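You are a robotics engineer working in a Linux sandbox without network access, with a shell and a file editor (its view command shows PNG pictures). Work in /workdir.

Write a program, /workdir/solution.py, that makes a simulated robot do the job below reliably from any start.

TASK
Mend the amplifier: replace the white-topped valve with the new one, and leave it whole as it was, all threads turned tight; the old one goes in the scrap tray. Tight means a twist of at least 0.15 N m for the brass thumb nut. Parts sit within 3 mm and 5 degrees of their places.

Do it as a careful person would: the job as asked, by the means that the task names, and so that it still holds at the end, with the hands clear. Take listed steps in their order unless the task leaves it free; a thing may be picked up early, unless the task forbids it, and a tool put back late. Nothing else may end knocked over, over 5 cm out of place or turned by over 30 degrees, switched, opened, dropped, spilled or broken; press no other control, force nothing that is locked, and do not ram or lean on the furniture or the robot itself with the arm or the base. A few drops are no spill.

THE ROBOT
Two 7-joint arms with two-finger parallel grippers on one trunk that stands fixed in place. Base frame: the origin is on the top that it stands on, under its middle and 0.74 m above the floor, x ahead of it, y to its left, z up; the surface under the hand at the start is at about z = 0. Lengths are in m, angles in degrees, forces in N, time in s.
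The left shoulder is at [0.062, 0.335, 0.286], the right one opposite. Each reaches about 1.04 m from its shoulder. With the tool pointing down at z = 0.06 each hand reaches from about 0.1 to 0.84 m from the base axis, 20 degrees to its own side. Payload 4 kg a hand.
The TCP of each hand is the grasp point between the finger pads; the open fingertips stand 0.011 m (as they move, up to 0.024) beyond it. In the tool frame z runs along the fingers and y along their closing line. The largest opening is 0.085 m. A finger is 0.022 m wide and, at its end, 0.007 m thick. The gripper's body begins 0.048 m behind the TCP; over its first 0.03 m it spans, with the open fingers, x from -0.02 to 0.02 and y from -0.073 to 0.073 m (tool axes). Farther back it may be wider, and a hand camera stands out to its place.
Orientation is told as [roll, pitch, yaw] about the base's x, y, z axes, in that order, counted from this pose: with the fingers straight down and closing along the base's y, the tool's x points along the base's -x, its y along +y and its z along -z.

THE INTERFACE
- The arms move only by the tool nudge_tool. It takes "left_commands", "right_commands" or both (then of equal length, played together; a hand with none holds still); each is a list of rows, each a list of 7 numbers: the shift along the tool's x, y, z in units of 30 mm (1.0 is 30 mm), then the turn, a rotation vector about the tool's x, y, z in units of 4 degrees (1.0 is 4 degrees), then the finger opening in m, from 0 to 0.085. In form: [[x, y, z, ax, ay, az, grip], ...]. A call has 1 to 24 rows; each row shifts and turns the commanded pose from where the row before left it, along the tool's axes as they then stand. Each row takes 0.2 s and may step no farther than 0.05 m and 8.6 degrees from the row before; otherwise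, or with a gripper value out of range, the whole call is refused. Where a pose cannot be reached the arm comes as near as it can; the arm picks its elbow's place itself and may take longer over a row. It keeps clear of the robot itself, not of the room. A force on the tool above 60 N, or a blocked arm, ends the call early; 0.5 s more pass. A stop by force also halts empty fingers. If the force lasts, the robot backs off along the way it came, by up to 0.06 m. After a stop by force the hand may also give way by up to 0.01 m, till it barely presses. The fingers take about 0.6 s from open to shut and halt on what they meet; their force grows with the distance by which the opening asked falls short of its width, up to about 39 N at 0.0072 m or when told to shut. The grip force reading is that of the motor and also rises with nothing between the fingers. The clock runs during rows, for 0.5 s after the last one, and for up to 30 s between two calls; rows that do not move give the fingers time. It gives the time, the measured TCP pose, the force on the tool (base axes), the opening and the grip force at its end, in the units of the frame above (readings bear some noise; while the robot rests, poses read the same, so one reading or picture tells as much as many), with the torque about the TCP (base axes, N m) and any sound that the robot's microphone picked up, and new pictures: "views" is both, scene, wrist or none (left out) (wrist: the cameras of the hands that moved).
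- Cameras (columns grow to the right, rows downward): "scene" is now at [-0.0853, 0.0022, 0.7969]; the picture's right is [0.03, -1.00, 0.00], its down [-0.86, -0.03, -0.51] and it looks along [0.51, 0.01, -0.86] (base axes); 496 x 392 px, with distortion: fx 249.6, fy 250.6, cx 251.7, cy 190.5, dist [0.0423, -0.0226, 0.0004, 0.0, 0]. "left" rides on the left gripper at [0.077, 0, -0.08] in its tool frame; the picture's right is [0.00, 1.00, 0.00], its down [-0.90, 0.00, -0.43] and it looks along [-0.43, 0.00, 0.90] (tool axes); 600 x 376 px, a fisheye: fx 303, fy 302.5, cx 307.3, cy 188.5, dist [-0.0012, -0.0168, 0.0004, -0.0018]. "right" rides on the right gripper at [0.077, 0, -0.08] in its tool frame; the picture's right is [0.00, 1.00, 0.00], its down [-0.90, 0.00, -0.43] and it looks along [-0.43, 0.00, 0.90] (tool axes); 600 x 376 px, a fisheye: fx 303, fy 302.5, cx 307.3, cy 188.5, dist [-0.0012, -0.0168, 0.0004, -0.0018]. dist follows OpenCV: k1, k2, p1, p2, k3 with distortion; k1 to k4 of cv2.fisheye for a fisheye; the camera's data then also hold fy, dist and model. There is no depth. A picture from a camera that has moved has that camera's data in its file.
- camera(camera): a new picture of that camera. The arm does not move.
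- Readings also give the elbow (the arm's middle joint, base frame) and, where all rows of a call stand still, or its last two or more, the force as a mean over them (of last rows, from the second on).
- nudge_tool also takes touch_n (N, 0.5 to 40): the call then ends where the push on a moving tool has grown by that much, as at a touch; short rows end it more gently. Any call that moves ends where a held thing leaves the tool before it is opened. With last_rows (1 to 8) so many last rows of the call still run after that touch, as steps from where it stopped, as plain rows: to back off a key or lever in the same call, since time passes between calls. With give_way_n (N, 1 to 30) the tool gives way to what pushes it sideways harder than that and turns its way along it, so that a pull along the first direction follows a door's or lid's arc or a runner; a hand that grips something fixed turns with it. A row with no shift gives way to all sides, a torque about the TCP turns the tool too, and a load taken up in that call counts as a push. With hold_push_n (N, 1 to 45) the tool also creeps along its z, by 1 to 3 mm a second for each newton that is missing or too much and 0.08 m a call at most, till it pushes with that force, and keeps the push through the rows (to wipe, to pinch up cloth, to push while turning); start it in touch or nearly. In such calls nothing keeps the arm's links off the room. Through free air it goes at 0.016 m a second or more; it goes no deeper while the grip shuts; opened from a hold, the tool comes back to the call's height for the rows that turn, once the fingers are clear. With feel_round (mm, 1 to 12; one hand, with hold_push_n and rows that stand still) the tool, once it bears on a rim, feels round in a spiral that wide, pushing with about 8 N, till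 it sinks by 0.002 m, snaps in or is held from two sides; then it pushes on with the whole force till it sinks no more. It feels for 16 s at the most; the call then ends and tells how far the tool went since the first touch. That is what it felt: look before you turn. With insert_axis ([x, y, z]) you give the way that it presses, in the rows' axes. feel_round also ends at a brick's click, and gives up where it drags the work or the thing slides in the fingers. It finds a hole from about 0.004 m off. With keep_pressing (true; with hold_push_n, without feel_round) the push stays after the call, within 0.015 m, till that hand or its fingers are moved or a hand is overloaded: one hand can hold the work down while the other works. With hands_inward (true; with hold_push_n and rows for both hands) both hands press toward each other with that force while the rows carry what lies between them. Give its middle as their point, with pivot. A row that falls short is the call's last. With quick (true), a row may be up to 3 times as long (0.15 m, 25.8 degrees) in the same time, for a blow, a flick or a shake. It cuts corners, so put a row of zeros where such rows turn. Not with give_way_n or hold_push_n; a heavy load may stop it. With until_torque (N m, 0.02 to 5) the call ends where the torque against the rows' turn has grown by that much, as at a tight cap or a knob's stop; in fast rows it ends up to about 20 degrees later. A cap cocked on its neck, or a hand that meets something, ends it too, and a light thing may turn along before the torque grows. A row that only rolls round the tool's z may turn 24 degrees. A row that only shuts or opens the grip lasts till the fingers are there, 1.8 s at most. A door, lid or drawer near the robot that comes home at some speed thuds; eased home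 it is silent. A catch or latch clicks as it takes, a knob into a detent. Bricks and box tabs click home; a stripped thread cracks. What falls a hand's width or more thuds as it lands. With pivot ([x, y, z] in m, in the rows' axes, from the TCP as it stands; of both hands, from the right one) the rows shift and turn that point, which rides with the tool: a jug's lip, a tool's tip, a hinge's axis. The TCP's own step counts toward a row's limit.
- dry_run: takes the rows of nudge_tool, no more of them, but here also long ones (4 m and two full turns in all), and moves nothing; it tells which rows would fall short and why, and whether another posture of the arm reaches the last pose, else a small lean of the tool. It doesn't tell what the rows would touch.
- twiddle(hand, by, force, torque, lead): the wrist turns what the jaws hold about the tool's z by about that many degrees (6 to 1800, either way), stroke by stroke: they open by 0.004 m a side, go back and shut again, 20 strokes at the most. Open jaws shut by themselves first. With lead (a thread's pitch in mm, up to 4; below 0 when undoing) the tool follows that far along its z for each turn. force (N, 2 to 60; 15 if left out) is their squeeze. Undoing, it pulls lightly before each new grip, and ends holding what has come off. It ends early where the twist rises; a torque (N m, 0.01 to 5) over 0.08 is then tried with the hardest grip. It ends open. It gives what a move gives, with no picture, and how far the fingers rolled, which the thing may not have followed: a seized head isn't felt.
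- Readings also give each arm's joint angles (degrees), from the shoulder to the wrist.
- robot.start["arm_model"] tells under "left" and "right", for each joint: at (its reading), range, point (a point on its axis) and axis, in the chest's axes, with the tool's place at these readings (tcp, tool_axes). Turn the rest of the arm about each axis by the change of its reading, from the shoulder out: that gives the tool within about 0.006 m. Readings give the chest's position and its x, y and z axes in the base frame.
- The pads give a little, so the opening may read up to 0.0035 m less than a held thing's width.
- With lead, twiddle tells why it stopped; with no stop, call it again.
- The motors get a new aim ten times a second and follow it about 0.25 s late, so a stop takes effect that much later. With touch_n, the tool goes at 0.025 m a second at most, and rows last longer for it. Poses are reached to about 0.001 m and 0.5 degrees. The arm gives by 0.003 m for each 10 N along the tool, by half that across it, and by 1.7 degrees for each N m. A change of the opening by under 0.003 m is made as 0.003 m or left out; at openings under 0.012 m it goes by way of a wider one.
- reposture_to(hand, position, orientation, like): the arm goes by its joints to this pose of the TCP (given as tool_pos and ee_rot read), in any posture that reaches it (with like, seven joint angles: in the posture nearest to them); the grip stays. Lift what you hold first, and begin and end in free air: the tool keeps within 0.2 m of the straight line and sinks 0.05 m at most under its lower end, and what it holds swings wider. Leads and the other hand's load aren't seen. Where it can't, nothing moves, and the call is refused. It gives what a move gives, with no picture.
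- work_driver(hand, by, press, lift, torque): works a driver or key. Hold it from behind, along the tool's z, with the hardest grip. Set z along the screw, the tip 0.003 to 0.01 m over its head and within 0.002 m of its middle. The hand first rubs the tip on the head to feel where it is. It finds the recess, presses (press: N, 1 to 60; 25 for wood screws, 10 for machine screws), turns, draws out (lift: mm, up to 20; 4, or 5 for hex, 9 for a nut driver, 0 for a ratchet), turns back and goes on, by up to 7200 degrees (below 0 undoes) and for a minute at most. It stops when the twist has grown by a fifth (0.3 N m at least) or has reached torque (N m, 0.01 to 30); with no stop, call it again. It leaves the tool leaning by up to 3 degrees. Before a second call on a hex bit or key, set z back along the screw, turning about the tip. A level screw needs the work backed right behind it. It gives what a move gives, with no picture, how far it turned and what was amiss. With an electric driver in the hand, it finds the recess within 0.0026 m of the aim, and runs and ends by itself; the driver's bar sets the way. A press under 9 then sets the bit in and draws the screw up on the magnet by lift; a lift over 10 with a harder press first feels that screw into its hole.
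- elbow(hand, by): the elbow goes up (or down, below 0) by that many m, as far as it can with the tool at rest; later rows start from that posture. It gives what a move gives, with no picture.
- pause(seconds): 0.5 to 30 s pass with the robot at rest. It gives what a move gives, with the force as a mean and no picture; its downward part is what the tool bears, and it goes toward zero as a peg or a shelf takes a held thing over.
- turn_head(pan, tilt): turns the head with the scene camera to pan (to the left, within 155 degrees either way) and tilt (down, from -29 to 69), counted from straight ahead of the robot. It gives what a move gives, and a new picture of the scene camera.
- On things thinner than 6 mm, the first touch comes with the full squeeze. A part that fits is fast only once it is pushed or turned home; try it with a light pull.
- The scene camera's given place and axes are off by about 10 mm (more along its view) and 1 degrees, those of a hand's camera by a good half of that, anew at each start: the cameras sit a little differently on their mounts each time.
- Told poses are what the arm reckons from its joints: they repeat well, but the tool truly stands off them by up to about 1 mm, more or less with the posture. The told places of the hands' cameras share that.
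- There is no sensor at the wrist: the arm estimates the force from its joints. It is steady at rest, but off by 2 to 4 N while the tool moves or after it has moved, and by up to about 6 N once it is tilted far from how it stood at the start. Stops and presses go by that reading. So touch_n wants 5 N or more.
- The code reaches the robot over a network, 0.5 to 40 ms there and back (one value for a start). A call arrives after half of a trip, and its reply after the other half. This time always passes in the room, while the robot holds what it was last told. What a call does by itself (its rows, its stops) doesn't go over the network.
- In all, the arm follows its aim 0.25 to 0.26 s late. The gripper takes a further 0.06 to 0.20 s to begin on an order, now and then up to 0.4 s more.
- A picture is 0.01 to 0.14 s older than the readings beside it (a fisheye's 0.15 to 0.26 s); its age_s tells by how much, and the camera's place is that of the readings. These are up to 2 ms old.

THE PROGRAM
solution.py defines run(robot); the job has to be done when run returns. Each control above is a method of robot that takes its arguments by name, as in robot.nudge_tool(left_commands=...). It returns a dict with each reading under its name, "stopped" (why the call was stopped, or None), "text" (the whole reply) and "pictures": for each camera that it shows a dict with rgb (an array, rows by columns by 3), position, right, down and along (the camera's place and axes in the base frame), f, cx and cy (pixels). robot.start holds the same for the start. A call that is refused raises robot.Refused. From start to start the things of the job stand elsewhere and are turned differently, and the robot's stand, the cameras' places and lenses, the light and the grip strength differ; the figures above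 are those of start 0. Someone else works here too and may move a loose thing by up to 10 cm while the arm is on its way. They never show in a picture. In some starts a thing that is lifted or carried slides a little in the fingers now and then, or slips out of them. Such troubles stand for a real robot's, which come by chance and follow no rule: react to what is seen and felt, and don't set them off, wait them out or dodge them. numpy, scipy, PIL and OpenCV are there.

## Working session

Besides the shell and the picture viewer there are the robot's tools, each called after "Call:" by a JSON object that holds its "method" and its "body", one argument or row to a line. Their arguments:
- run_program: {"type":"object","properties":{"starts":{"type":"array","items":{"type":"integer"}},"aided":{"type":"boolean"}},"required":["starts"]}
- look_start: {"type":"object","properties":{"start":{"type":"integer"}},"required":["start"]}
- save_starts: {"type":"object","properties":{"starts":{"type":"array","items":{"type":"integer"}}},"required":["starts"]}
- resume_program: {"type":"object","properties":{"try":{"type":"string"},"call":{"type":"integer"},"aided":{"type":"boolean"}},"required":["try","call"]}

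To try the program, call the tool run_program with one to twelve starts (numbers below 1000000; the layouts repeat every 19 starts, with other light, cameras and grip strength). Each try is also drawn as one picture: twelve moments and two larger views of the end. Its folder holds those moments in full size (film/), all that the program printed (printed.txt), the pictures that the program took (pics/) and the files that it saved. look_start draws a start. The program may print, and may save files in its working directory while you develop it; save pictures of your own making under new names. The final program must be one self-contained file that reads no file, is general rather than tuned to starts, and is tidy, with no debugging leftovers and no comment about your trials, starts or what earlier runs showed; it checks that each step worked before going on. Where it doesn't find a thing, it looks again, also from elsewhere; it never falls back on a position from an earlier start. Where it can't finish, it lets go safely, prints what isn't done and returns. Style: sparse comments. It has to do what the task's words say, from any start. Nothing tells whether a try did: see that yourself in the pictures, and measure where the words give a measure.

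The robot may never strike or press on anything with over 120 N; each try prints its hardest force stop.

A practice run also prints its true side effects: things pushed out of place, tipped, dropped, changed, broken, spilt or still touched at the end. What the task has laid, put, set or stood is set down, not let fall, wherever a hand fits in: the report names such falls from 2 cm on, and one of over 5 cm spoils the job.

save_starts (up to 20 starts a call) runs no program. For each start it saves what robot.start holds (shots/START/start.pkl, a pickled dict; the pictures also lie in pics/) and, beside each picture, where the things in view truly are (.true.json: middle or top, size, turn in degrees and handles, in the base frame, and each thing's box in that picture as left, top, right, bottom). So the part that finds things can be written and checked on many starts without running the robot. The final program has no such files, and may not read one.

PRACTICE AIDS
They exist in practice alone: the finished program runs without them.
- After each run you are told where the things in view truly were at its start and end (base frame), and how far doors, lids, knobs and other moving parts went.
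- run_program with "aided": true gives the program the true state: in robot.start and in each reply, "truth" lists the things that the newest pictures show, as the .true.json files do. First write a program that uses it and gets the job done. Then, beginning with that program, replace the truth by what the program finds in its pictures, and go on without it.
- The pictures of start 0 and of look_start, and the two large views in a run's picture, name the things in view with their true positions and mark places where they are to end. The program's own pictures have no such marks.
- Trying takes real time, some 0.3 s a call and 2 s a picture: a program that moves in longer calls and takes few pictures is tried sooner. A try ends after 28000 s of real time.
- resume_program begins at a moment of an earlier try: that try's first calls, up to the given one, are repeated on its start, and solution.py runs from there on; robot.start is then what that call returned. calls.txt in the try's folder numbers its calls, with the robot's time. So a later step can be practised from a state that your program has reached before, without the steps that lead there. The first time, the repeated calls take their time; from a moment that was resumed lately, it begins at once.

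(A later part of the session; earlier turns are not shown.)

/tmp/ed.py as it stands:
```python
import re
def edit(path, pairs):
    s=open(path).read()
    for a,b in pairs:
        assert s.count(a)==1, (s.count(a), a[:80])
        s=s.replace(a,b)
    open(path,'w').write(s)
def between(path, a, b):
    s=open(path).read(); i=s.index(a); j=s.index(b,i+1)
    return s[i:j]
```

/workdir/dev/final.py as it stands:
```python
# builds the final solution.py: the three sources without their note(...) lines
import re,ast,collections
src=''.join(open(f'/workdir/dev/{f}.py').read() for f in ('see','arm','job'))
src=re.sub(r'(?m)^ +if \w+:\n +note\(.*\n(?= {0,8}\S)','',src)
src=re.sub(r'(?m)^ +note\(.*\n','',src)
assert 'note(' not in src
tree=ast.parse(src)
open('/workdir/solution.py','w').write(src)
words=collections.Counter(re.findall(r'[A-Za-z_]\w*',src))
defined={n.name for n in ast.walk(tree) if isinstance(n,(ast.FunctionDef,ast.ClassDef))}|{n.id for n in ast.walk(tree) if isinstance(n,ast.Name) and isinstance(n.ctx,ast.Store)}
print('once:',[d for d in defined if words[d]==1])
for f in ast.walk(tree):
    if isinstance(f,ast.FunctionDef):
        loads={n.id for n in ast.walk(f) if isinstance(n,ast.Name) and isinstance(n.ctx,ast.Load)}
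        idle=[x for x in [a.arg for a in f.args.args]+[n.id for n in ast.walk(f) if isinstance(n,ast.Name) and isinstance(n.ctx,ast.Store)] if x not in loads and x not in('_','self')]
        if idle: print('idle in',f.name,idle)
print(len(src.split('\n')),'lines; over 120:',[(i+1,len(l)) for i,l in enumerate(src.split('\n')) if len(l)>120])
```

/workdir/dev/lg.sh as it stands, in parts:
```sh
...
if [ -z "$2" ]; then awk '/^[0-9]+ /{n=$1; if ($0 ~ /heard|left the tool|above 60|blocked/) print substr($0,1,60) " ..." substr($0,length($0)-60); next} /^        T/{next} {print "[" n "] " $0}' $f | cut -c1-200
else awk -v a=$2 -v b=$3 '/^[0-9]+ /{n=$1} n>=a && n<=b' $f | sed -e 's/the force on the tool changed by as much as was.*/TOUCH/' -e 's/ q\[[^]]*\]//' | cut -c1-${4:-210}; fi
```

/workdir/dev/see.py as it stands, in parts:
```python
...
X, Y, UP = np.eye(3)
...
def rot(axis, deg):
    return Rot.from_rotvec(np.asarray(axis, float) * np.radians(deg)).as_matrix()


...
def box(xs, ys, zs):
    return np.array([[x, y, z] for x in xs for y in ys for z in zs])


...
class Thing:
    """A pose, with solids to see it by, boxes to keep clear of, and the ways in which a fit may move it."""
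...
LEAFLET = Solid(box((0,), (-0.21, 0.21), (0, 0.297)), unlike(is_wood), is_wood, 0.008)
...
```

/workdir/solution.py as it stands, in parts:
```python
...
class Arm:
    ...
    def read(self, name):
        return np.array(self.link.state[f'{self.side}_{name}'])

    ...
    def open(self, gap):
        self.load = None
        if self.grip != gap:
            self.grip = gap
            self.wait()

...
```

Call:
{"method": "run_program", "body": {
  "starts": [227,228,229,230,231,232,233,234,235,236,237,238],
  "aided": true
}}

```text
start 227: the program ran to its end; ended at 941 s after 435 calls; force stops 0; side effects: none; picture: runs/113_start227/film.png
truly, at the start (base frame, m): black valve cage middle [0.221, -0.01, 0.105], turned -90.0 degrees; valve middle [0.221, 0.024, 0.097], turned -90.0 degrees; valve middle [0.248, -0.221, 0.025], turned 68.0 degrees; brass thumb nut middle [0.221, -0.01, 0.152], turned -90.0 degrees; white-topped valve middle [0.221, -0.044, 0.097], turned -90.0 degrees; scrap tray top [0.185, 0.195, 0.013], turned -90.0 degrees; amplifier leaflet middle [0.49, -0.036, 0.133], turned -91.0 degrees; valve amplifier middle [0.249, -0.01, 0.084], turned -90.0 degrees; blue parts board middle [0.245, -0.01, 0.013], turned -90.0 degrees; scrap tray middle [0.185, 0.195, 0.021], turned -90.0 degrees
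truly, at the end (base frame, m): black valve cage middle [0.22, -0.009, 0.105], turned -89.0 degrees; valve middle [0.221, 0.024, 0.097], turned -90.0 degrees; valve middle [0.221, -0.044, 0.097], turned -89.0 degrees; brass thumb nut middle [0.221, -0.01, 0.151], turned 98.0 degrees; white-topped valve middle [0.184, 0.193, 0.028], turned 17.0 degrees; scrap tray top [0.185, 0.195, 0.013], turned -90.0 degrees; valve amplifier middle [0.249, -0.01, 0.084], turned -90.0 degrees; blue parts board middle [0.245, -0.01, 0.013], turned -90.0 degrees; amplifier leaflet middle [0.49, -0.036, 0.133], turned -91.0 degrees; scrap tray middle [0.185, 0.195, 0.021], turned -90.0 degrees
refit_nut: the nut slipped out of the left hand
Done.

start 228: the program ran to its end; ended at 927 s after 430 calls; force stops 0; side effects: none; picture: runs/113_start228/film.png
truly, at the start (base frame, m): black valve cage middle [0.321, -0.01, 0.105], turned -90.0 degrees; valve middle [0.321, 0.024, 0.097], turned -90.0 degrees; valve middle [0.323, -0.225, 0.025], turned 68.0 degrees; brass thumb nut middle [0.321, -0.01, 0.152], turned -90.0 degrees; white-topped valve middle [0.321, -0.044, 0.097], turned -90.0 degrees; scrap tray top [0.285, 0.195, 0.013], turned -90.0 degrees; valve amplifier middle [0.349, -0.01, 0.084], turned -90.0 degrees; scrap tray middle [0.285, 0.195, 0.021], turned -90.0 degrees; blue parts board middle [0.345, -0.01, 0.013], turned -90.0 degrees; amplifier leaflet middle [0.6, -0.034, 0.133], turned -88.0 degrees
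truly, at the end (base frame, m): black valve cage middle [0.32, -0.01, 0.105], turned -90.0 degrees; valve middle [0.321, 0.024, 0.097], turned -90.0 degrees; valve middle [0.321, -0.044, 0.097], turned -89.0 degrees; brass thumb nut middle [0.321, -0.01, 0.151], turned 108.0 degrees; white-topped valve middle [0.285, 0.195, 0.028], turned 16.0 degrees; scrap tray top [0.285, 0.195, 0.013], turned -90.0 degrees; valve amplifier middle [0.349, -0.01, 0.084], turned -90.0 degrees; blue parts board middle [0.345, -0.01, 0.013], turned -90.0 degrees; amplifier leaflet middle [0.6, -0.034, 0.133], turned -88.0 degrees; scrap tray middle [0.285, 0.195, 0.021], turned -90.0 degrees
Done.

start 229: the program ran to its end; ended at 918 s after 418 calls; force stops 0; side effects: none; picture: runs/113_start229/film.png
truly, at the start (base frame, m): black valve cage middle [0.321, 0.09, 0.105], turned -90.0 degrees; valve middle [0.321, 0.124, 0.097], turned -90.0 degrees; valve middle [0.269, -0.175, 0.025], turned 51.0 degrees; brass thumb nut middle [0.321, 0.09, 0.152], turned -90.0 degrees; white-topped valve middle [0.321, 0.056, 0.097], turned -90.0 degrees; scrap tray top [0.285, 0.295, 0.013], turned -90.0 degrees; amplifier leaflet middle [0.607, 0.081, 0.133], turned -92.0 degrees; valve amplifier middle [0.349, 0.09, 0.084], turned -90.0 degrees; blue parts board middle [0.345, 0.09, 0.013], turned -90.0 degrees; scrap tray middle [0.285, 0.295, 0.021], turned -90.0 degrees
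truly, at the end (base frame, m): black valve cage middle [0.321, 0.089, 0.105], turned -90.0 degrees; valve middle [0.321, 0.124, 0.097], turned -90.0 degrees; valve middle [0.321, 0.056, 0.097], turned -89.0 degrees; brass thumb nut middle [0.321, 0.09, 0.151], turned 104.0 degrees; white-topped valve middle [0.283, 0.295, 0.028], turned 16.0 degrees; scrap tray top [0.285, 0.295, 0.013], turned -90.0 degrees; valve amplifier middle [0.349, 0.09, 0.084], turned -90.0 degrees; blue parts board middle [0.345, 0.09, 0.013], turned -90.0 degrees; amplifier leaflet middle [0.607, 0.081, 0.133], turned -92.0 degrees; scrap tray middle [0.285, 0.295, 0.021], turned -90.0 degrees
Done.

start 230: the program ran to its end; ended at 919 s after 415 calls; force stops 0; side effects: none; picture: runs/113_start230/film.png
truly, at the start (base frame, m): black valve cage middle [0.271, 0.04, 0.105], turned -90.0 degrees; valve middle [0.271, 0.074, 0.097], turned -90.0 degrees; valve middle [0.218, -0.234, 0.024], turned -22.0 degrees; brass thumb nut middle [0.271, 0.04, 0.152], turned -90.0 degrees; white-topped valve middle [0.271, 0.006, 0.097], turned -90.0 degrees; scrap tray top [0.235, 0.245, 0.013], turned -90.0 degrees; valve amplifier middle [0.299, 0.04, 0.084], turned -90.0 degrees; amplifier leaflet middle [0.553, 0.055, 0.133], turned -94.0 degrees; blue parts board middle [0.295, 0.04, 0.013], turned -90.0 degrees; scrap tray middle [0.235, 0.245, 0.021], turned -90.0 degrees
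truly, at the end (base frame, m): black valve cage middle [0.272, 0.039, 0.105], turned -90.0 degrees; valve middle [0.272, 0.074, 0.097], turned -90.0 degrees; valve middle [0.272, 0.006, 0.097], turned -88.0 degrees; brass thumb nut middle [0.272, 0.04, 0.151], turned 95.0 degrees; white-topped valve middle [0.235, 0.243, 0.028], turned 16.0 degrees; scrap tray top [0.235, 0.245, 0.013], turned -90.0 degrees; valve amplifier middle [0.3, 0.04, 0.084], turned -90.0 degrees; blue parts board middle [0.295, 0.04, 0.013], turned -90.0 degrees; amplifier leaflet middle [0.553, 0.055, 0.133], turned -94.0 degrees; scrap tray middle [0.235, 0.245, 0.021], turned -90.0 degrees
Done.

start 231: the program ran to its end; ended at 1069 s after 508 calls; force stops 0; side effects: none; picture: runs/113_start231/film.png
truly, at the start (base frame, m): black valve cage middle [0.221, -0.01, 0.105], turned -90.0 degrees; valve middle [0.221, 0.024, 0.097], turned -90.0 degrees; valve middle [0.182, -0.313, 0.019], turned -12.0 degrees; brass thumb nut middle [0.221, -0.01, 0.152], turned -90.0 degrees; white-topped valve middle [0.221, -0.044, 0.097], turned -90.0 degrees; scrap tray top [0.185, 0.195, 0.013], turned -90.0 degrees; amplifier leaflet middle [0.498, -0.012, 0.133], turned -91.0 degrees; valve amplifier middle [0.249, -0.01, 0.084], turned -90.0 degrees; blue parts board middle [0.245, -0.01, 0.013], turned -90.0 degrees
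truly, at the end (base frame, m): black valve cage middle [0.221, -0.009, 0.105], turned -91.0 degrees; valve middle [0.221, 0.025, 0.097], turned -90.0 degrees; valve middle [0.221, -0.043, 0.097], turned -90.0 degrees; brass thumb nut middle [0.221, -0.009, 0.151], turned 87.0 degrees; white-topped valve middle [0.185, 0.193, 0.028], turned 15.0 degrees; scrap tray top [0.185, 0.196, 0.013], turned -90.0 degrees; valve amplifier middle [0.249, -0.009, 0.084], turned -90.0 degrees; blue parts board middle [0.245, -0.009, 0.013], turned -90.0 degrees; amplifier leaflet middle [0.498, -0.012, 0.133], turned -91.0 degrees; scrap tray middle [0.185, 0.196, 0.021], turned -90.0 degrees
fit_new_valve: the hands met
Done.

start 232: the program ran to its end; ended at 943 s after 432 calls; force stops 0; side effects: none; picture: runs/113_start232/film.png
truly, at the start (base frame, m): black valve cage middle [0.321, -0.01, 0.105], turned -90.0 degrees; valve middle [0.321, 0.024, 0.097], turned -90.0 degrees; valve middle [0.151, -0.24, 0.015], turned 26.0 degrees; brass thumb nut middle [0.321, -0.01, 0.152], turned -90.0 degrees; white-topped valve middle [0.321, -0.044, 0.097], turned -90.0 degrees; scrap tray top [0.285, 0.195, 0.013], turned -90.0 degrees; valve amplifier middle [0.349, -0.01, 0.084], turned -90.0 degrees; amplifier leaflet middle [0.611, -0.092, 0.133], turned -90.0 degrees; blue parts board middle [0.345, -0.01, 0.013], turned -90.0 degrees; scrap tray middle [0.285, 0.195, 0.021], turned -90.0 degrees
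truly, at the end (base frame, m): black valve cage middle [0.322, -0.01, 0.105], turned -90.0 degrees; valve middle [0.321, 0.024, 0.097], turned -90.0 degrees; valve middle [0.321, -0.044, 0.097], turned -90.0 degrees; brass thumb nut middle [0.321, -0.01, 0.151], turned 128.0 degrees; white-topped valve middle [0.284, 0.195, 0.028], turned 16.0 degrees; scrap tray top [0.285, 0.195, 0.013], turned -90.0 degrees; valve amplifier middle [0.349, -0.01, 0.084], turned -90.0 degrees; blue parts board middle [0.345, -0.01, 0.013], turned -90.0 degrees; scrap tray middle [0.285, 0.195, 0.021], turned -90.0 degrees; amplifier leaflet middle [0.611, -0.092, 0.133], turned -90.0 degrees
refit_nut: the nut slipped out of the left hand
Done.

start 233: the program ran to its end; ended at 923 s after 425 calls; force stops 0; side effects: none; picture: runs/113_start233/film.png
truly, at the start (base frame, m): black valve cage middle [0.321, -0.01, 0.105], turned -90.0 degrees; valve middle [0.321, 0.024, 0.097], turned -90.0 degrees; valve middle [0.185, -0.227, 0.015], turned -24.0 degrees; brass thumb nut middle [0.321, -0.01, 0.152], turned -90.0 degrees; white-topped valve middle [0.321, -0.044, 0.097], turned -90.0 degrees; scrap tray top [0.285, 0.195, 0.013], turned -90.0 degrees; valve amplifier middle [0.349, -0.01, 0.084], turned -90.0 degrees; scrap tray middle [0.285, 0.195, 0.021], turned -90.0 degrees
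truly, at the end (base frame, m): black valve cage middle [0.321, -0.011, 0.105], turned -90.0 degrees; valve middle [0.321, 0.024, 0.097], turned -90.0 degrees; valve middle [0.321, -0.044, 0.097], turned -90.0 degrees; brass thumb nut middle [0.321, -0.01, 0.151], turned 99.0 degrees; white-topped valve middle [0.287, 0.195, 0.028], turned 17.0 degrees; scrap tray top [0.285, 0.195, 0.013], turned -90.0 degrees; valve amplifier middle [0.349, -0.01, 0.084], turned -90.0 degrees; blue parts board middle [0.345, -0.01, 0.013], turned -90.0 degrees; amplifier leaflet middle [0.603, -0.002, 0.133], turned -89.0 degrees; scrap tray middle [0.285, 0.195, 0.021], turned -90.0 degrees
refit_nut: the nut slipped out of the left hand
Done.

start 234: the program ran to its end; ended at 888 s after 410 calls; force stops 0; side effects: none; picture: runs/113_start234/film.png
truly, at the start (base frame, m): black valve cage middle [0.221, -0.01, 0.105], turned -90.0 degrees; valve middle [0.221, 0.024, 0.097], turned -90.0 degrees; valve middle [0.278, -0.212, 0.025], turned -137.0 degrees; brass thumb nut middle [0.221, -0.01, 0.152], turned -90.0 degrees; white-topped valve middle [0.221, -0.044, 0.097], turned -90.0 degrees; scrap tray top [0.185, 0.195, 0.013], turned -90.0 degrees; amplifier leaflet middle [0.501, -0.008, 0.133], turned -91.0 degrees; valve amplifier middle [0.249, -0.01, 0.084], turned -90.0 degrees; scrap tray middle [0.185, 0.195, 0.021], turned -90.0 degrees; blue parts board middle [0.245, -0.01, 0.013], turned -90.0 degrees
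truly, at the end (base frame, m): black valve cage middle [0.221, -0.009, 0.105], turned -90.0 degrees; valve middle [0.221, 0.024, 0.097], turned -90.0 degrees; valve middle [0.221, -0.044, 0.097], turned -91.0 degrees; brass thumb nut middle [0.221, -0.01, 0.151], turned 91.0 degrees; white-topped valve middle [0.185, 0.192, 0.028], turned 15.0 degrees; scrap tray top [0.185, 0.195, 0.013], turned -90.0 degrees; valve amplifier middle [0.249, -0.01, 0.084], turned -90.0 degrees; blue parts board middle [0.245, -0.01, 0.013], turned -90.0 degrees; amplifier leaflet middle [0.501, -0.008, 0.133], turned -91.0 degrees; scrap tray middle [0.185, 0.195, 0.021], turned -90.0 degrees
Done.

start 235: the program ran to its end; ended at 981 s after 450 calls; force stops 0; side effects: none; picture: runs/113_start235/film.png
truly, at the start (base frame, m): black valve cage middle [0.271, 0.04, 0.105], turned -90.0 degrees; valve middle [0.271, 0.074, 0.097], turned -90.0 degrees; valve middle [0.177, -0.204, 0.025], turned -57.0 degrees; brass thumb nut middle [0.271, 0.04, 0.152], turned -90.0 degrees; white-topped valve middle [0.271, 0.006, 0.097], turned -90.0 degrees; scrap tray top [0.235, 0.245, 0.013], turned -90.0 degrees; valve amplifier middle [0.299, 0.04, 0.084], turned -90.0 degrees; amplifier leaflet middle [0.563, 0.015, 0.133], turned -91.0 degrees; blue parts board middle [0.295, 0.04, 0.013], turned -90.0 degrees; scrap tray middle [0.235, 0.245, 0.021], turned -90.0 degrees
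truly, at the end (base frame, m): black valve cage middle [0.272, 0.039, 0.105], turned -90.0 degrees; valve middle [0.271, 0.073, 0.097], turned -90.0 degrees; valve middle [0.271, 0.005, 0.097], turned -89.0 degrees; brass thumb nut middle [0.271, 0.039, 0.151], turned 93.0 degrees; white-topped valve middle [0.235, 0.244, 0.028], turned 16.0 degrees; scrap tray top [0.235, 0.245, 0.013], turned -90.0 degrees; valve amplifier middle [0.299, 0.039, 0.084], turned -90.0 degrees; blue parts board middle [0.295, 0.04, 0.013], turned -90.0 degrees; scrap tray middle [0.235, 0.245, 0.021], turned -90.0 degrees; amplifier leaflet middle [0.563, 0.015, 0.133], turned -91.0 degrees
Done.

start 236: the program ran to its end; ended at 904 s after 408 calls; force stops 0; side effects: none; picture: runs/113_start236/film.png
truly, at the start (base frame, m): black valve cage middle [0.271, 0.04, 0.105], turned -90.0 degrees; valve middle [0.271, 0.074, 0.097], turned -90.0 degrees; valve middle [0.155, -0.219, 0.021], turned 139.0 degrees; brass thumb nut middle [0.271, 0.04, 0.152], turned -90.0 degrees; white-topped valve middle [0.271, 0.006, 0.097], turned -90.0 degrees; scrap tray top [0.235, 0.245, 0.013], turned -90.0 degrees; valve amplifier middle [0.299, 0.04, 0.084], turned -90.0 degrees; amplifier leaflet middle [0.552, 0.061, 0.133], turned -92.0 degrees; scrap tray middle [0.235, 0.245, 0.021], turned -90.0 degrees; blue parts board middle [0.295, 0.04, 0.013], turned -90.0 degrees
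truly, at the end (base frame, m): black valve cage middle [0.272, 0.04, 0.105], turned -90.0 degrees; valve middle [0.271, 0.074, 0.097], turned -90.0 degrees; valve middle [0.271, 0.006, 0.097], turned -89.0 degrees; brass thumb nut middle [0.271, 0.04, 0.151], turned 98.0 degrees; white-topped valve middle [0.234, 0.247, 0.028], turned 16.0 degrees; scrap tray top [0.235, 0.245, 0.013], turned -90.0 degrees; valve amplifier middle [0.299, 0.04, 0.084], turned -90.0 degrees; blue parts board middle [0.295, 0.04, 0.013], turned -90.0 degrees; amplifier leaflet middle [0.552, 0.061, 0.133], turned -92.0 degrees; scrap tray middle [0.235, 0.245, 0.021], turned -90.0 degrees
Done.

start 237: the program ran to its end; ended at 915 s after 407 calls; force stops 0; side effects: none; picture: runs/113_start237/film.png
truly, at the start (base frame, m): black valve cage middle [0.221, -0.01, 0.105], turned -90.0 degrees; valve middle [0.221, 0.024, 0.097], turned -90.0 degrees; valve middle [0.259, -0.344, 0.015], turned 156.0 degrees; brass thumb nut middle [0.221, -0.01, 0.152], turned -90.0 degrees; white-topped valve middle [0.221, -0.044, 0.097], turned -90.0 degrees; scrap tray top [0.185, 0.195, 0.013], turned -90.0 degrees; amplifier leaflet middle [0.509, -0.087, 0.133], turned -90.0 degrees; valve amplifier middle [0.249, -0.01, 0.084], turned -90.0 degrees; blue parts board middle [0.245, -0.01, 0.013], turned -90.0 degrees; scrap tray middle [0.185, 0.195, 0.021], turned -90.0 degrees
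truly, at the end (base frame, m): black valve cage middle [0.221, -0.01, 0.105], turned -89.0 degrees; valve middle [0.221, 0.024, 0.097], turned -90.0 degrees; valve middle [0.221, -0.044, 0.097], turned -89.0 degrees; brass thumb nut middle [0.221, -0.01, 0.151], turned 84.0 degrees; white-topped valve middle [0.185, 0.194, 0.028], turned 16.0 degrees; scrap tray top [0.185, 0.195, 0.013], turned -90.0 degrees; valve amplifier middle [0.249, -0.01, 0.084], turned -90.0 degrees; blue parts board middle [0.245, -0.01, 0.013], turned -90.0 degrees; scrap tray middle [0.185, 0.195, 0.021], turned -90.0 degrees; amplifier leaflet middle [0.509, -0.087, 0.133], turned -90.0 degrees
Done.

start 238: the program ran to its end; ended at 1027 s after 490 calls; force stops 0; side effects: none; picture: runs/113_start238/film.png
truly, at the start (base frame, m): black valve cage middle [0.271, 0.04, 0.105], turned -90.0 degrees; valve middle [0.271, 0.074, 0.097], turned -90.0 degrees; valve middle [0.173, -0.228, 0.024], turned 177.0 degrees; brass thumb nut middle [0.271, 0.04, 0.152], turned -90.0 degrees; white-topped valve middle [0.271, 0.006, 0.097], turned -90.0 degrees; scrap tray top [0.235, 0.245, 0.013], turned -90.0 degrees; valve amplifier middle [0.299, 0.04, 0.084], turned -90.0 degrees; scrap tray middle [0.235, 0.245, 0.021], turned -90.0 degrees; blue parts board middle [0.295, 0.04, 0.013], turned -90.0 degrees; amplifier leaflet middle [0.549, -0.001, 0.133], turned -87.0 degrees
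truly, at the end (base frame, m): black valve cage middle [0.271, 0.04, 0.105], turned -89.0 degrees; valve middle [0.271, 0.074, 0.097], turned -90.0 degrees; valve middle [0.271, 0.006, 0.097], turned -90.0 degrees; brass thumb nut middle [0.271, 0.04, 0.151], turned 140.0 degrees; white-topped valve middle [0.234, 0.246, 0.028], turned 16.0 degrees; scrap tray top [0.235, 0.245, 0.013], turned -90.0 degrees; valve amplifier middle [0.299, 0.04, 0.084], turned -90.0 degrees; blue parts board middle [0.295, 0.04, 0.013], turned -90.0 degrees; amplifier leaflet middle [0.549, -0.001, 0.133], turned -87.0 degrees; scrap tray middle [0.235, 0.245, 0.021], turned -90.0 degrees
remove_nut: the nut slipped out of the left hand
refit_nut: the nut is not where it was
Done.
```

```bash
cd /workdir; n=$(grep -n "TROUBLE the hands met" runs/113_start231/log.txt | cut -d: -f1); sed -n $((n-28)),$((n+42))p runs/113_start231/log.txt | grep -v "picture" | sed -e 's/the force on the tool changed by as much as was.*/TOUCH/' -e 's/ q\[[^]]*\]//' | cut -c1-165; grep -n "T blue\|T valve amp" runs/113_start231/log.txt
```

```text
221 429.9 fit_new_valve.take_valve.take_lying_valve.move L1  [191.6,-326.0,68.8] [11.7,3.2,93.4] F[-0.3,0.0,-0.3] g43.9 
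222 432.5 fit_new_valve.take_valve.take_lying_valve.feel L10 {'touch_n': 7} [183.1,-328.6,29.7] [11.7,3.2,93.4] F[0.2,-1.3,0.1] g43.9 
223 434.1 take_lying_valve.take.shut.wait L1  [183.4,-328.9,29.9] [12.0,3.2,93.4] F[0.3,-1.1,0.9] g32.4 
        T valve [181,-313,19] -13.0 82
224 435.9 take_valve.take_lying_valve.back_off.move L4  [191.4,-326.2,69.0] [11.8,2.9,93.4] F[0.4,-0.7,-1.3] g32.0 
        T valve [185,-312,41] 70.0 123
225 437.9 present.cross.rise.move L7  [191.5,-325.9,239.2] [11.6,6.9,93.5] F[0.4,-0.5,-0.8] g32.0 
        T valve [185,-313,210] 72.0 127
226 438.8 present.cross.rise.move L2  [229.4,-325.4,239.6] [11.7,6.9,93.5] F[-0.3,-1.7,-1.0] g32.0 
        T valve [223,-313,211] 72.0 127
227 444.1 fit_new_valve.present.cross.travel L24  [326.0,-2.4,256.2] [7.7,-58.1,-102.9] F[1.0,-1.1,-2.2] g32.0 
        T valve [322,-34,255] 100.0 63
228 444.8 fit_new_valve.present.cross.travel L1  [329.8,10.9,256.6] [-0.3,-58.2,-89.8] F[1.3,-0.8,-2.7] g32.0 
        T valve [330,-21,256] 98.0 63
229 445.7 fit_new_valve.present.open.wait R1  [213.2,-272.8,774.9] [-55.1,1.2,110.9] F[2.6,0.1,-2.6] g56.0 
230 449.4 fit_new_valve.present.cross.swing R {'like': '[50,-3,0,108,0,75,-28]'} [240.1,-113.7,315.1] [0.0,-0.2,-157.9] F[1.7,0.4,-0.7] g56.0 
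231 453.7 fit_new_valve.present.cross.travel R19  [330.0,-31.3,337.4] [19.4,4.8,-13.9] F[-0.1,-2.5,-0.6] g56.0 
232 454.4 fit_new_valve.present.pass_up.travel R1  [330.1,-31.6,337.1] [19.3,4.9,-14.0] F[0.8,-2.3,-1.4] g56.0 
233 456.5 fit_new_valve.present.pass_up.feel R10 {'touch_n': 7} [330.1,-21.7,310.4] [19.3,4.9,-14.0] F[1.4,0.1,0.4] g56.0 stopped in row 8 (right hand): TOUCH
        T valve [330,-20,254] 98.0 63
234 457.7 fit_new_valve.present.pass_up.feel R5 {'touch_n': 7} [330.5,-20.2,306.7] [19.3,4.6,-14.0] F[1.0,-0.7,0.6] g56.0 stopped in row 3 (right hand): TOUCH
        T valve [330,-19,251] 99.0 64
235 458.9 fit_new_valve.present.pass_up.feel R4 {'touch_n': 7} [329.9,-18.9,303.4] [19.2,4.7,-14.1] F[-0.2,-0.7,0.0] g56.0 stopped in row 3 (right hand): TOUCH
        T valve [330,-18,248] 99.0 65
236 460.1 fit_new_valve.present.pass_up.feel R3 {'touch_n': 7} [329.6,-18.1,300.0] [19.2,4.7,-14.2] F[1.3,-0.2,-0.8] g56.0 stopped in row 3 (right hand): TOUCH
        T valve [330,-17,245] 100.0 68
237 461.3 fit_new_valve.present.pass_up.feel R3 {'touch_n': 7} [330.0,-16.4,295.8] [19.2,4.7,-14.2] F[1.1,0.1,-1.2] g56.0 stopped in row 3 (right hand): TOUCH
        T valve [330,-16,242] 103.0 71
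TROUBLE the hands met
238 462.6 recover R4  [330.1,-34.0,344.0] [19.5,5.0,-14.2] F[0.3,0.0,-1.9] g56.0 
239 465.3 recover.feel L11 {'touch_n': 12} [330.2,40.7,262.5] [-1.0,-55.3,-89.0] F[1.5,-0.7,-2.0] g31.6 
        T valve [330,8,259] 103.0 71
240 466.9 hold_level.use.park.swing R {'like': '[50,-3,0,108,0,75,136]'} [239.7,-113.7,314.9] [0.0,-0.1,5.7] F[0.5,2.4,-1.4] g56.0 
241 470.2 hold_level.use.park.swing R {'like': '[20,-28,0,48,0,105,136]'} [213.1,-273.5,775.3] [44.4,-36.5,-38.6] F[3.0,0.1,-2.3] g56.0 
242 473.1 free_spot.look_round.cross.travel L12  [321.2,-209.6,244.6] [0.0,0.0,-124.6] F[0.2,-0.6,-1.9] g31.6 
        T valve [312,-222,216] -133.0 126
245 477.8 free_spot.look_round.cross.travel L16  [321.3,-209.1,244.8] [-0.1,0.0,115.5] F[0.1,-1.0,-0.7] g31.6 
        T valve [315,-195,216] 107.0 126
248 482.6 free_spot.look_round.cross.travel L16  [321.1,-209.5,245.2] [-0.2,0.0,-4.4] F[-1.1,-0.1,0.5] g31.6 
        T valve [337,-211,216] -12.0 126
        T valve [336,-211,217] -12.0 126
free spot 0.0092972005 [ 0.0186 -0.1842  0.009 ]
251 484.3 touch_down.cross.rise.move L1  [320.8,-209.5,249.6] [-0.2,0.0,-4.3] F[0.2,-1.3,-0.5] g31.6 
        T valve [336,-211,221] -12.0 126
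252 487.6 lay_valve_aside.touch_down.cross.travel L13  [240.2,-206.5,250.3] [0.3,12.2,90.0] F[0.3,-0.8,-0.5] g31.6 
        T valve [240,-197,219] 83.0 138
253 488.9 lay_valve_aside.touch_down.cross.travel L4  [239.3,-207.4,116.9] [0.2,12.2,90.0] F[1.6,0.1,0.4] g31.6 
        T valve [239,-198,85] 83.0 138
254 491.6 put_aside.lay_valve_aside.touch_down.feel L15 {'touch_n': 7} [240.0,-208.1,74.6] [0.2,12.1,90.0] F[0.3,-0.5,-1.7] g31.6 stopped in row 11 (left hand): TOUC
        T black valve cage [327,191,49] -90.0 0
        T valve [240,-198,44] 82.0 133
255 492.8 put_aside.lay_valve_aside.touch_down.feel L7 {'touch_n': 7} [240.2,-206.8,72.2] [0.2,12.1,90.0] F[-0.2,-0.3,-0.9] g31.6 stopped in row 3 (left hand): TOUCH
        T black valve cage [327,190,49] -90.0 0
        T valve [240,-196,42] 81.0 131
256 493.9 put_aside.lay_valve_aside.touch_down.feel L6 {'touch_n': 7} [240.2,-207.0,70.8] [0.2,12.1,90.0] F[0.7,0.0,-1.3] g31.6 stopped in row 3 (left hand): TOUCH
        T valve [240,-196,42] 80.0 129
257 499.2 fit_new_valve.put_aside.lay_valve_aside L24 {'hold_push_n': 8} [240.2,-255.6,60.9] [0.1,11.4,90.1] F[-0.3,4.5,6.6] g31.6 
        T valve [240,-242,35] 68.0 116
258 500.1 fit_new_valve.put_aside.lay_valve_aside L2 {'hold_push_n': 8} [240.3,-259.2,62.0] [0.3,12.4,90.2] F[-0.4,-0.8,-0.7] g31.6 
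        T valve [240,-247,36] 69.0 117
259 501.0 lay_valve_aside.let_lie.open.wait L1  [240.3,-259.2,62.0] [0.3,12.4,90.2] F[-0.1,-0.9,-0.8] g40.4 
        T valve [241,-256,24] 11.0 93
260 502.5 lay_valve_aside.let_lie.back_off.move L5  [240.5,-245.7,121.0] [0.2,12.6,90.2] F[0.6,-0.3,-0.5] g40.4 
261 503.8 look_round.cross.rise.move L4  [239.9,-245.6,209.9] [0.2,12.6,90.2] F[0.1,-1.1,-1.3] g40.4 
262 507.1 search.look_round.cross.travel L14  [239.5,-244.3,210.2] [0.3,-0.1,-163.0] F[0.1,-0.3,-1.0] g40.4 
6:        T valve amplifier [249,-10,84] -90.0 0
7:        T blue parts board [245,-10,13] -90.0 0
577:        T valve amplifier [249,-9,84] -90.0 0
652:        T valve amplifier [249,-10,84] -90.0 0
724:        T valve amplifier [249,-9,84] -90.0 0
738:        T blue parts board [245,-9,13] -90.0 0
```

```bash
cd /workdir && python dev/final.py && diff dev/hist/final_109.py solution.py; python -m pyflakes solution.py; grep -n "open(['\"]\|pickle\|truth\|note(" solution.py
```

```text
once: ['run']
1894 lines; over 120: [(495, 122)]
425a426
> LEAFLET = Solid(box((0,), (-0.21, 0.21), (0, 0.297)), unlike(is_wood), is_wood, 0.008)
491a493,497
> def new_leaflet(p, yaw, half_width=0.212):
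>     """Its origin is the middle of its foot, and it leans back along its x axis."""
>     return Thing([LEAFLET], p, rot(UP, yaw) @ rot(Y, 27), bulk=[box((-0.003, 0.02), (-half_width, half_width), (0, 0.3))])
> 
> 
534a541,549
> def spot_leaflet(views, board):
>     """Where it is not seen, all the room behind the board is left to it."""
>     options = [new_leaflet(board.at([0.165, y, 0]), board.yaw) for y in np.linspace(-0.12, 0.12, 7)]
>     for option in options:
>         fit(views, [option], (20, 12, 6, 3))
>     leaflet = max(options, key=lambda option: borne_out(views, option))
>     return leaflet if borne_out(views, leaflet) > 0.45 else new_leaflet(board.at([0.145, 0, 0]), board.yaw, 0.3)
> 
> 
1081c1096
<         self.board = self.amp = self.socket = self.stand = None
---
>         self.board = self.amp = self.leaflet = self.socket = self.stand = None
1102,1104c1117,1118
<         block, leaflet = box((-0.022, 0.022), (-0.022, 0.022), (0, 0.025)), box((0, 0.02), (-0.26, 0.26), (0, 0.3))
<         return self.link.posts + [Thing([], self.board.at([-0.064, -0.2, 0]), self.board.R, bulk=[block]),
<                                   Thing([], self.board.at([0.145, 0, 0]), self.board.R @ rot(Y, 25), bulk=[leaflet])]
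---
>         block = box((-0.022, 0.022), (-0.022, 0.022), (0, 0.025))
>         return self.link.posts + [Thing([], self.board.at([-0.064, -0.2, 0]), self.board.R, bulk=[block]), self.leaflet]
1128a1143
>         self.leaflet = spot_leaflet(views, self.board)
1281c1296
<         """Lowers the load till it bears, and tells whether that is with the hand at p."""
---
>         """Lowers the load till it bears, and tells whether that is with the hand at p, as far as the load can slide."""
1285c1300
<         return abs(arm.p[2] - p[2]) < 0.014
---
>         return abs(arm.p[2] - p[2]) < (0.022 if arm.load.name == 'cage' else 0.014)
python3.13: No module named pyflakes
```

```bash
cd /workdir && cat > /tmp/e3.py <<'E'
exec(open('/tmp/ed.py').read())
edit('/workdir/dev/see.py',[
("    return Thing([LEAFLET], p, rot(UP, yaw) @ rot(Y, 27), bulk=[box((-0.003, 0.02), (-half_width, half_width), (0, 0.3))])",
"    sheet = box((-0.003, 0.02), (-half_width, half_width), (0, 0.3))\n    return Thing([LEAFLET], p, rot(UP, yaw) @ rot(Y, 27), bulk=[sheet])")])
E
python /tmp/e3.py && python dev/final.py && python -c "import ast;ast.parse(open('solution.py').read())" && cp solution.py dev/hist/final_114.py && md5sum solution.py
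```

```text
once: ['run']
1895 lines; over 120: []
ba265924d0a2e358fea97ca2dd0a21e8  solution.py
```

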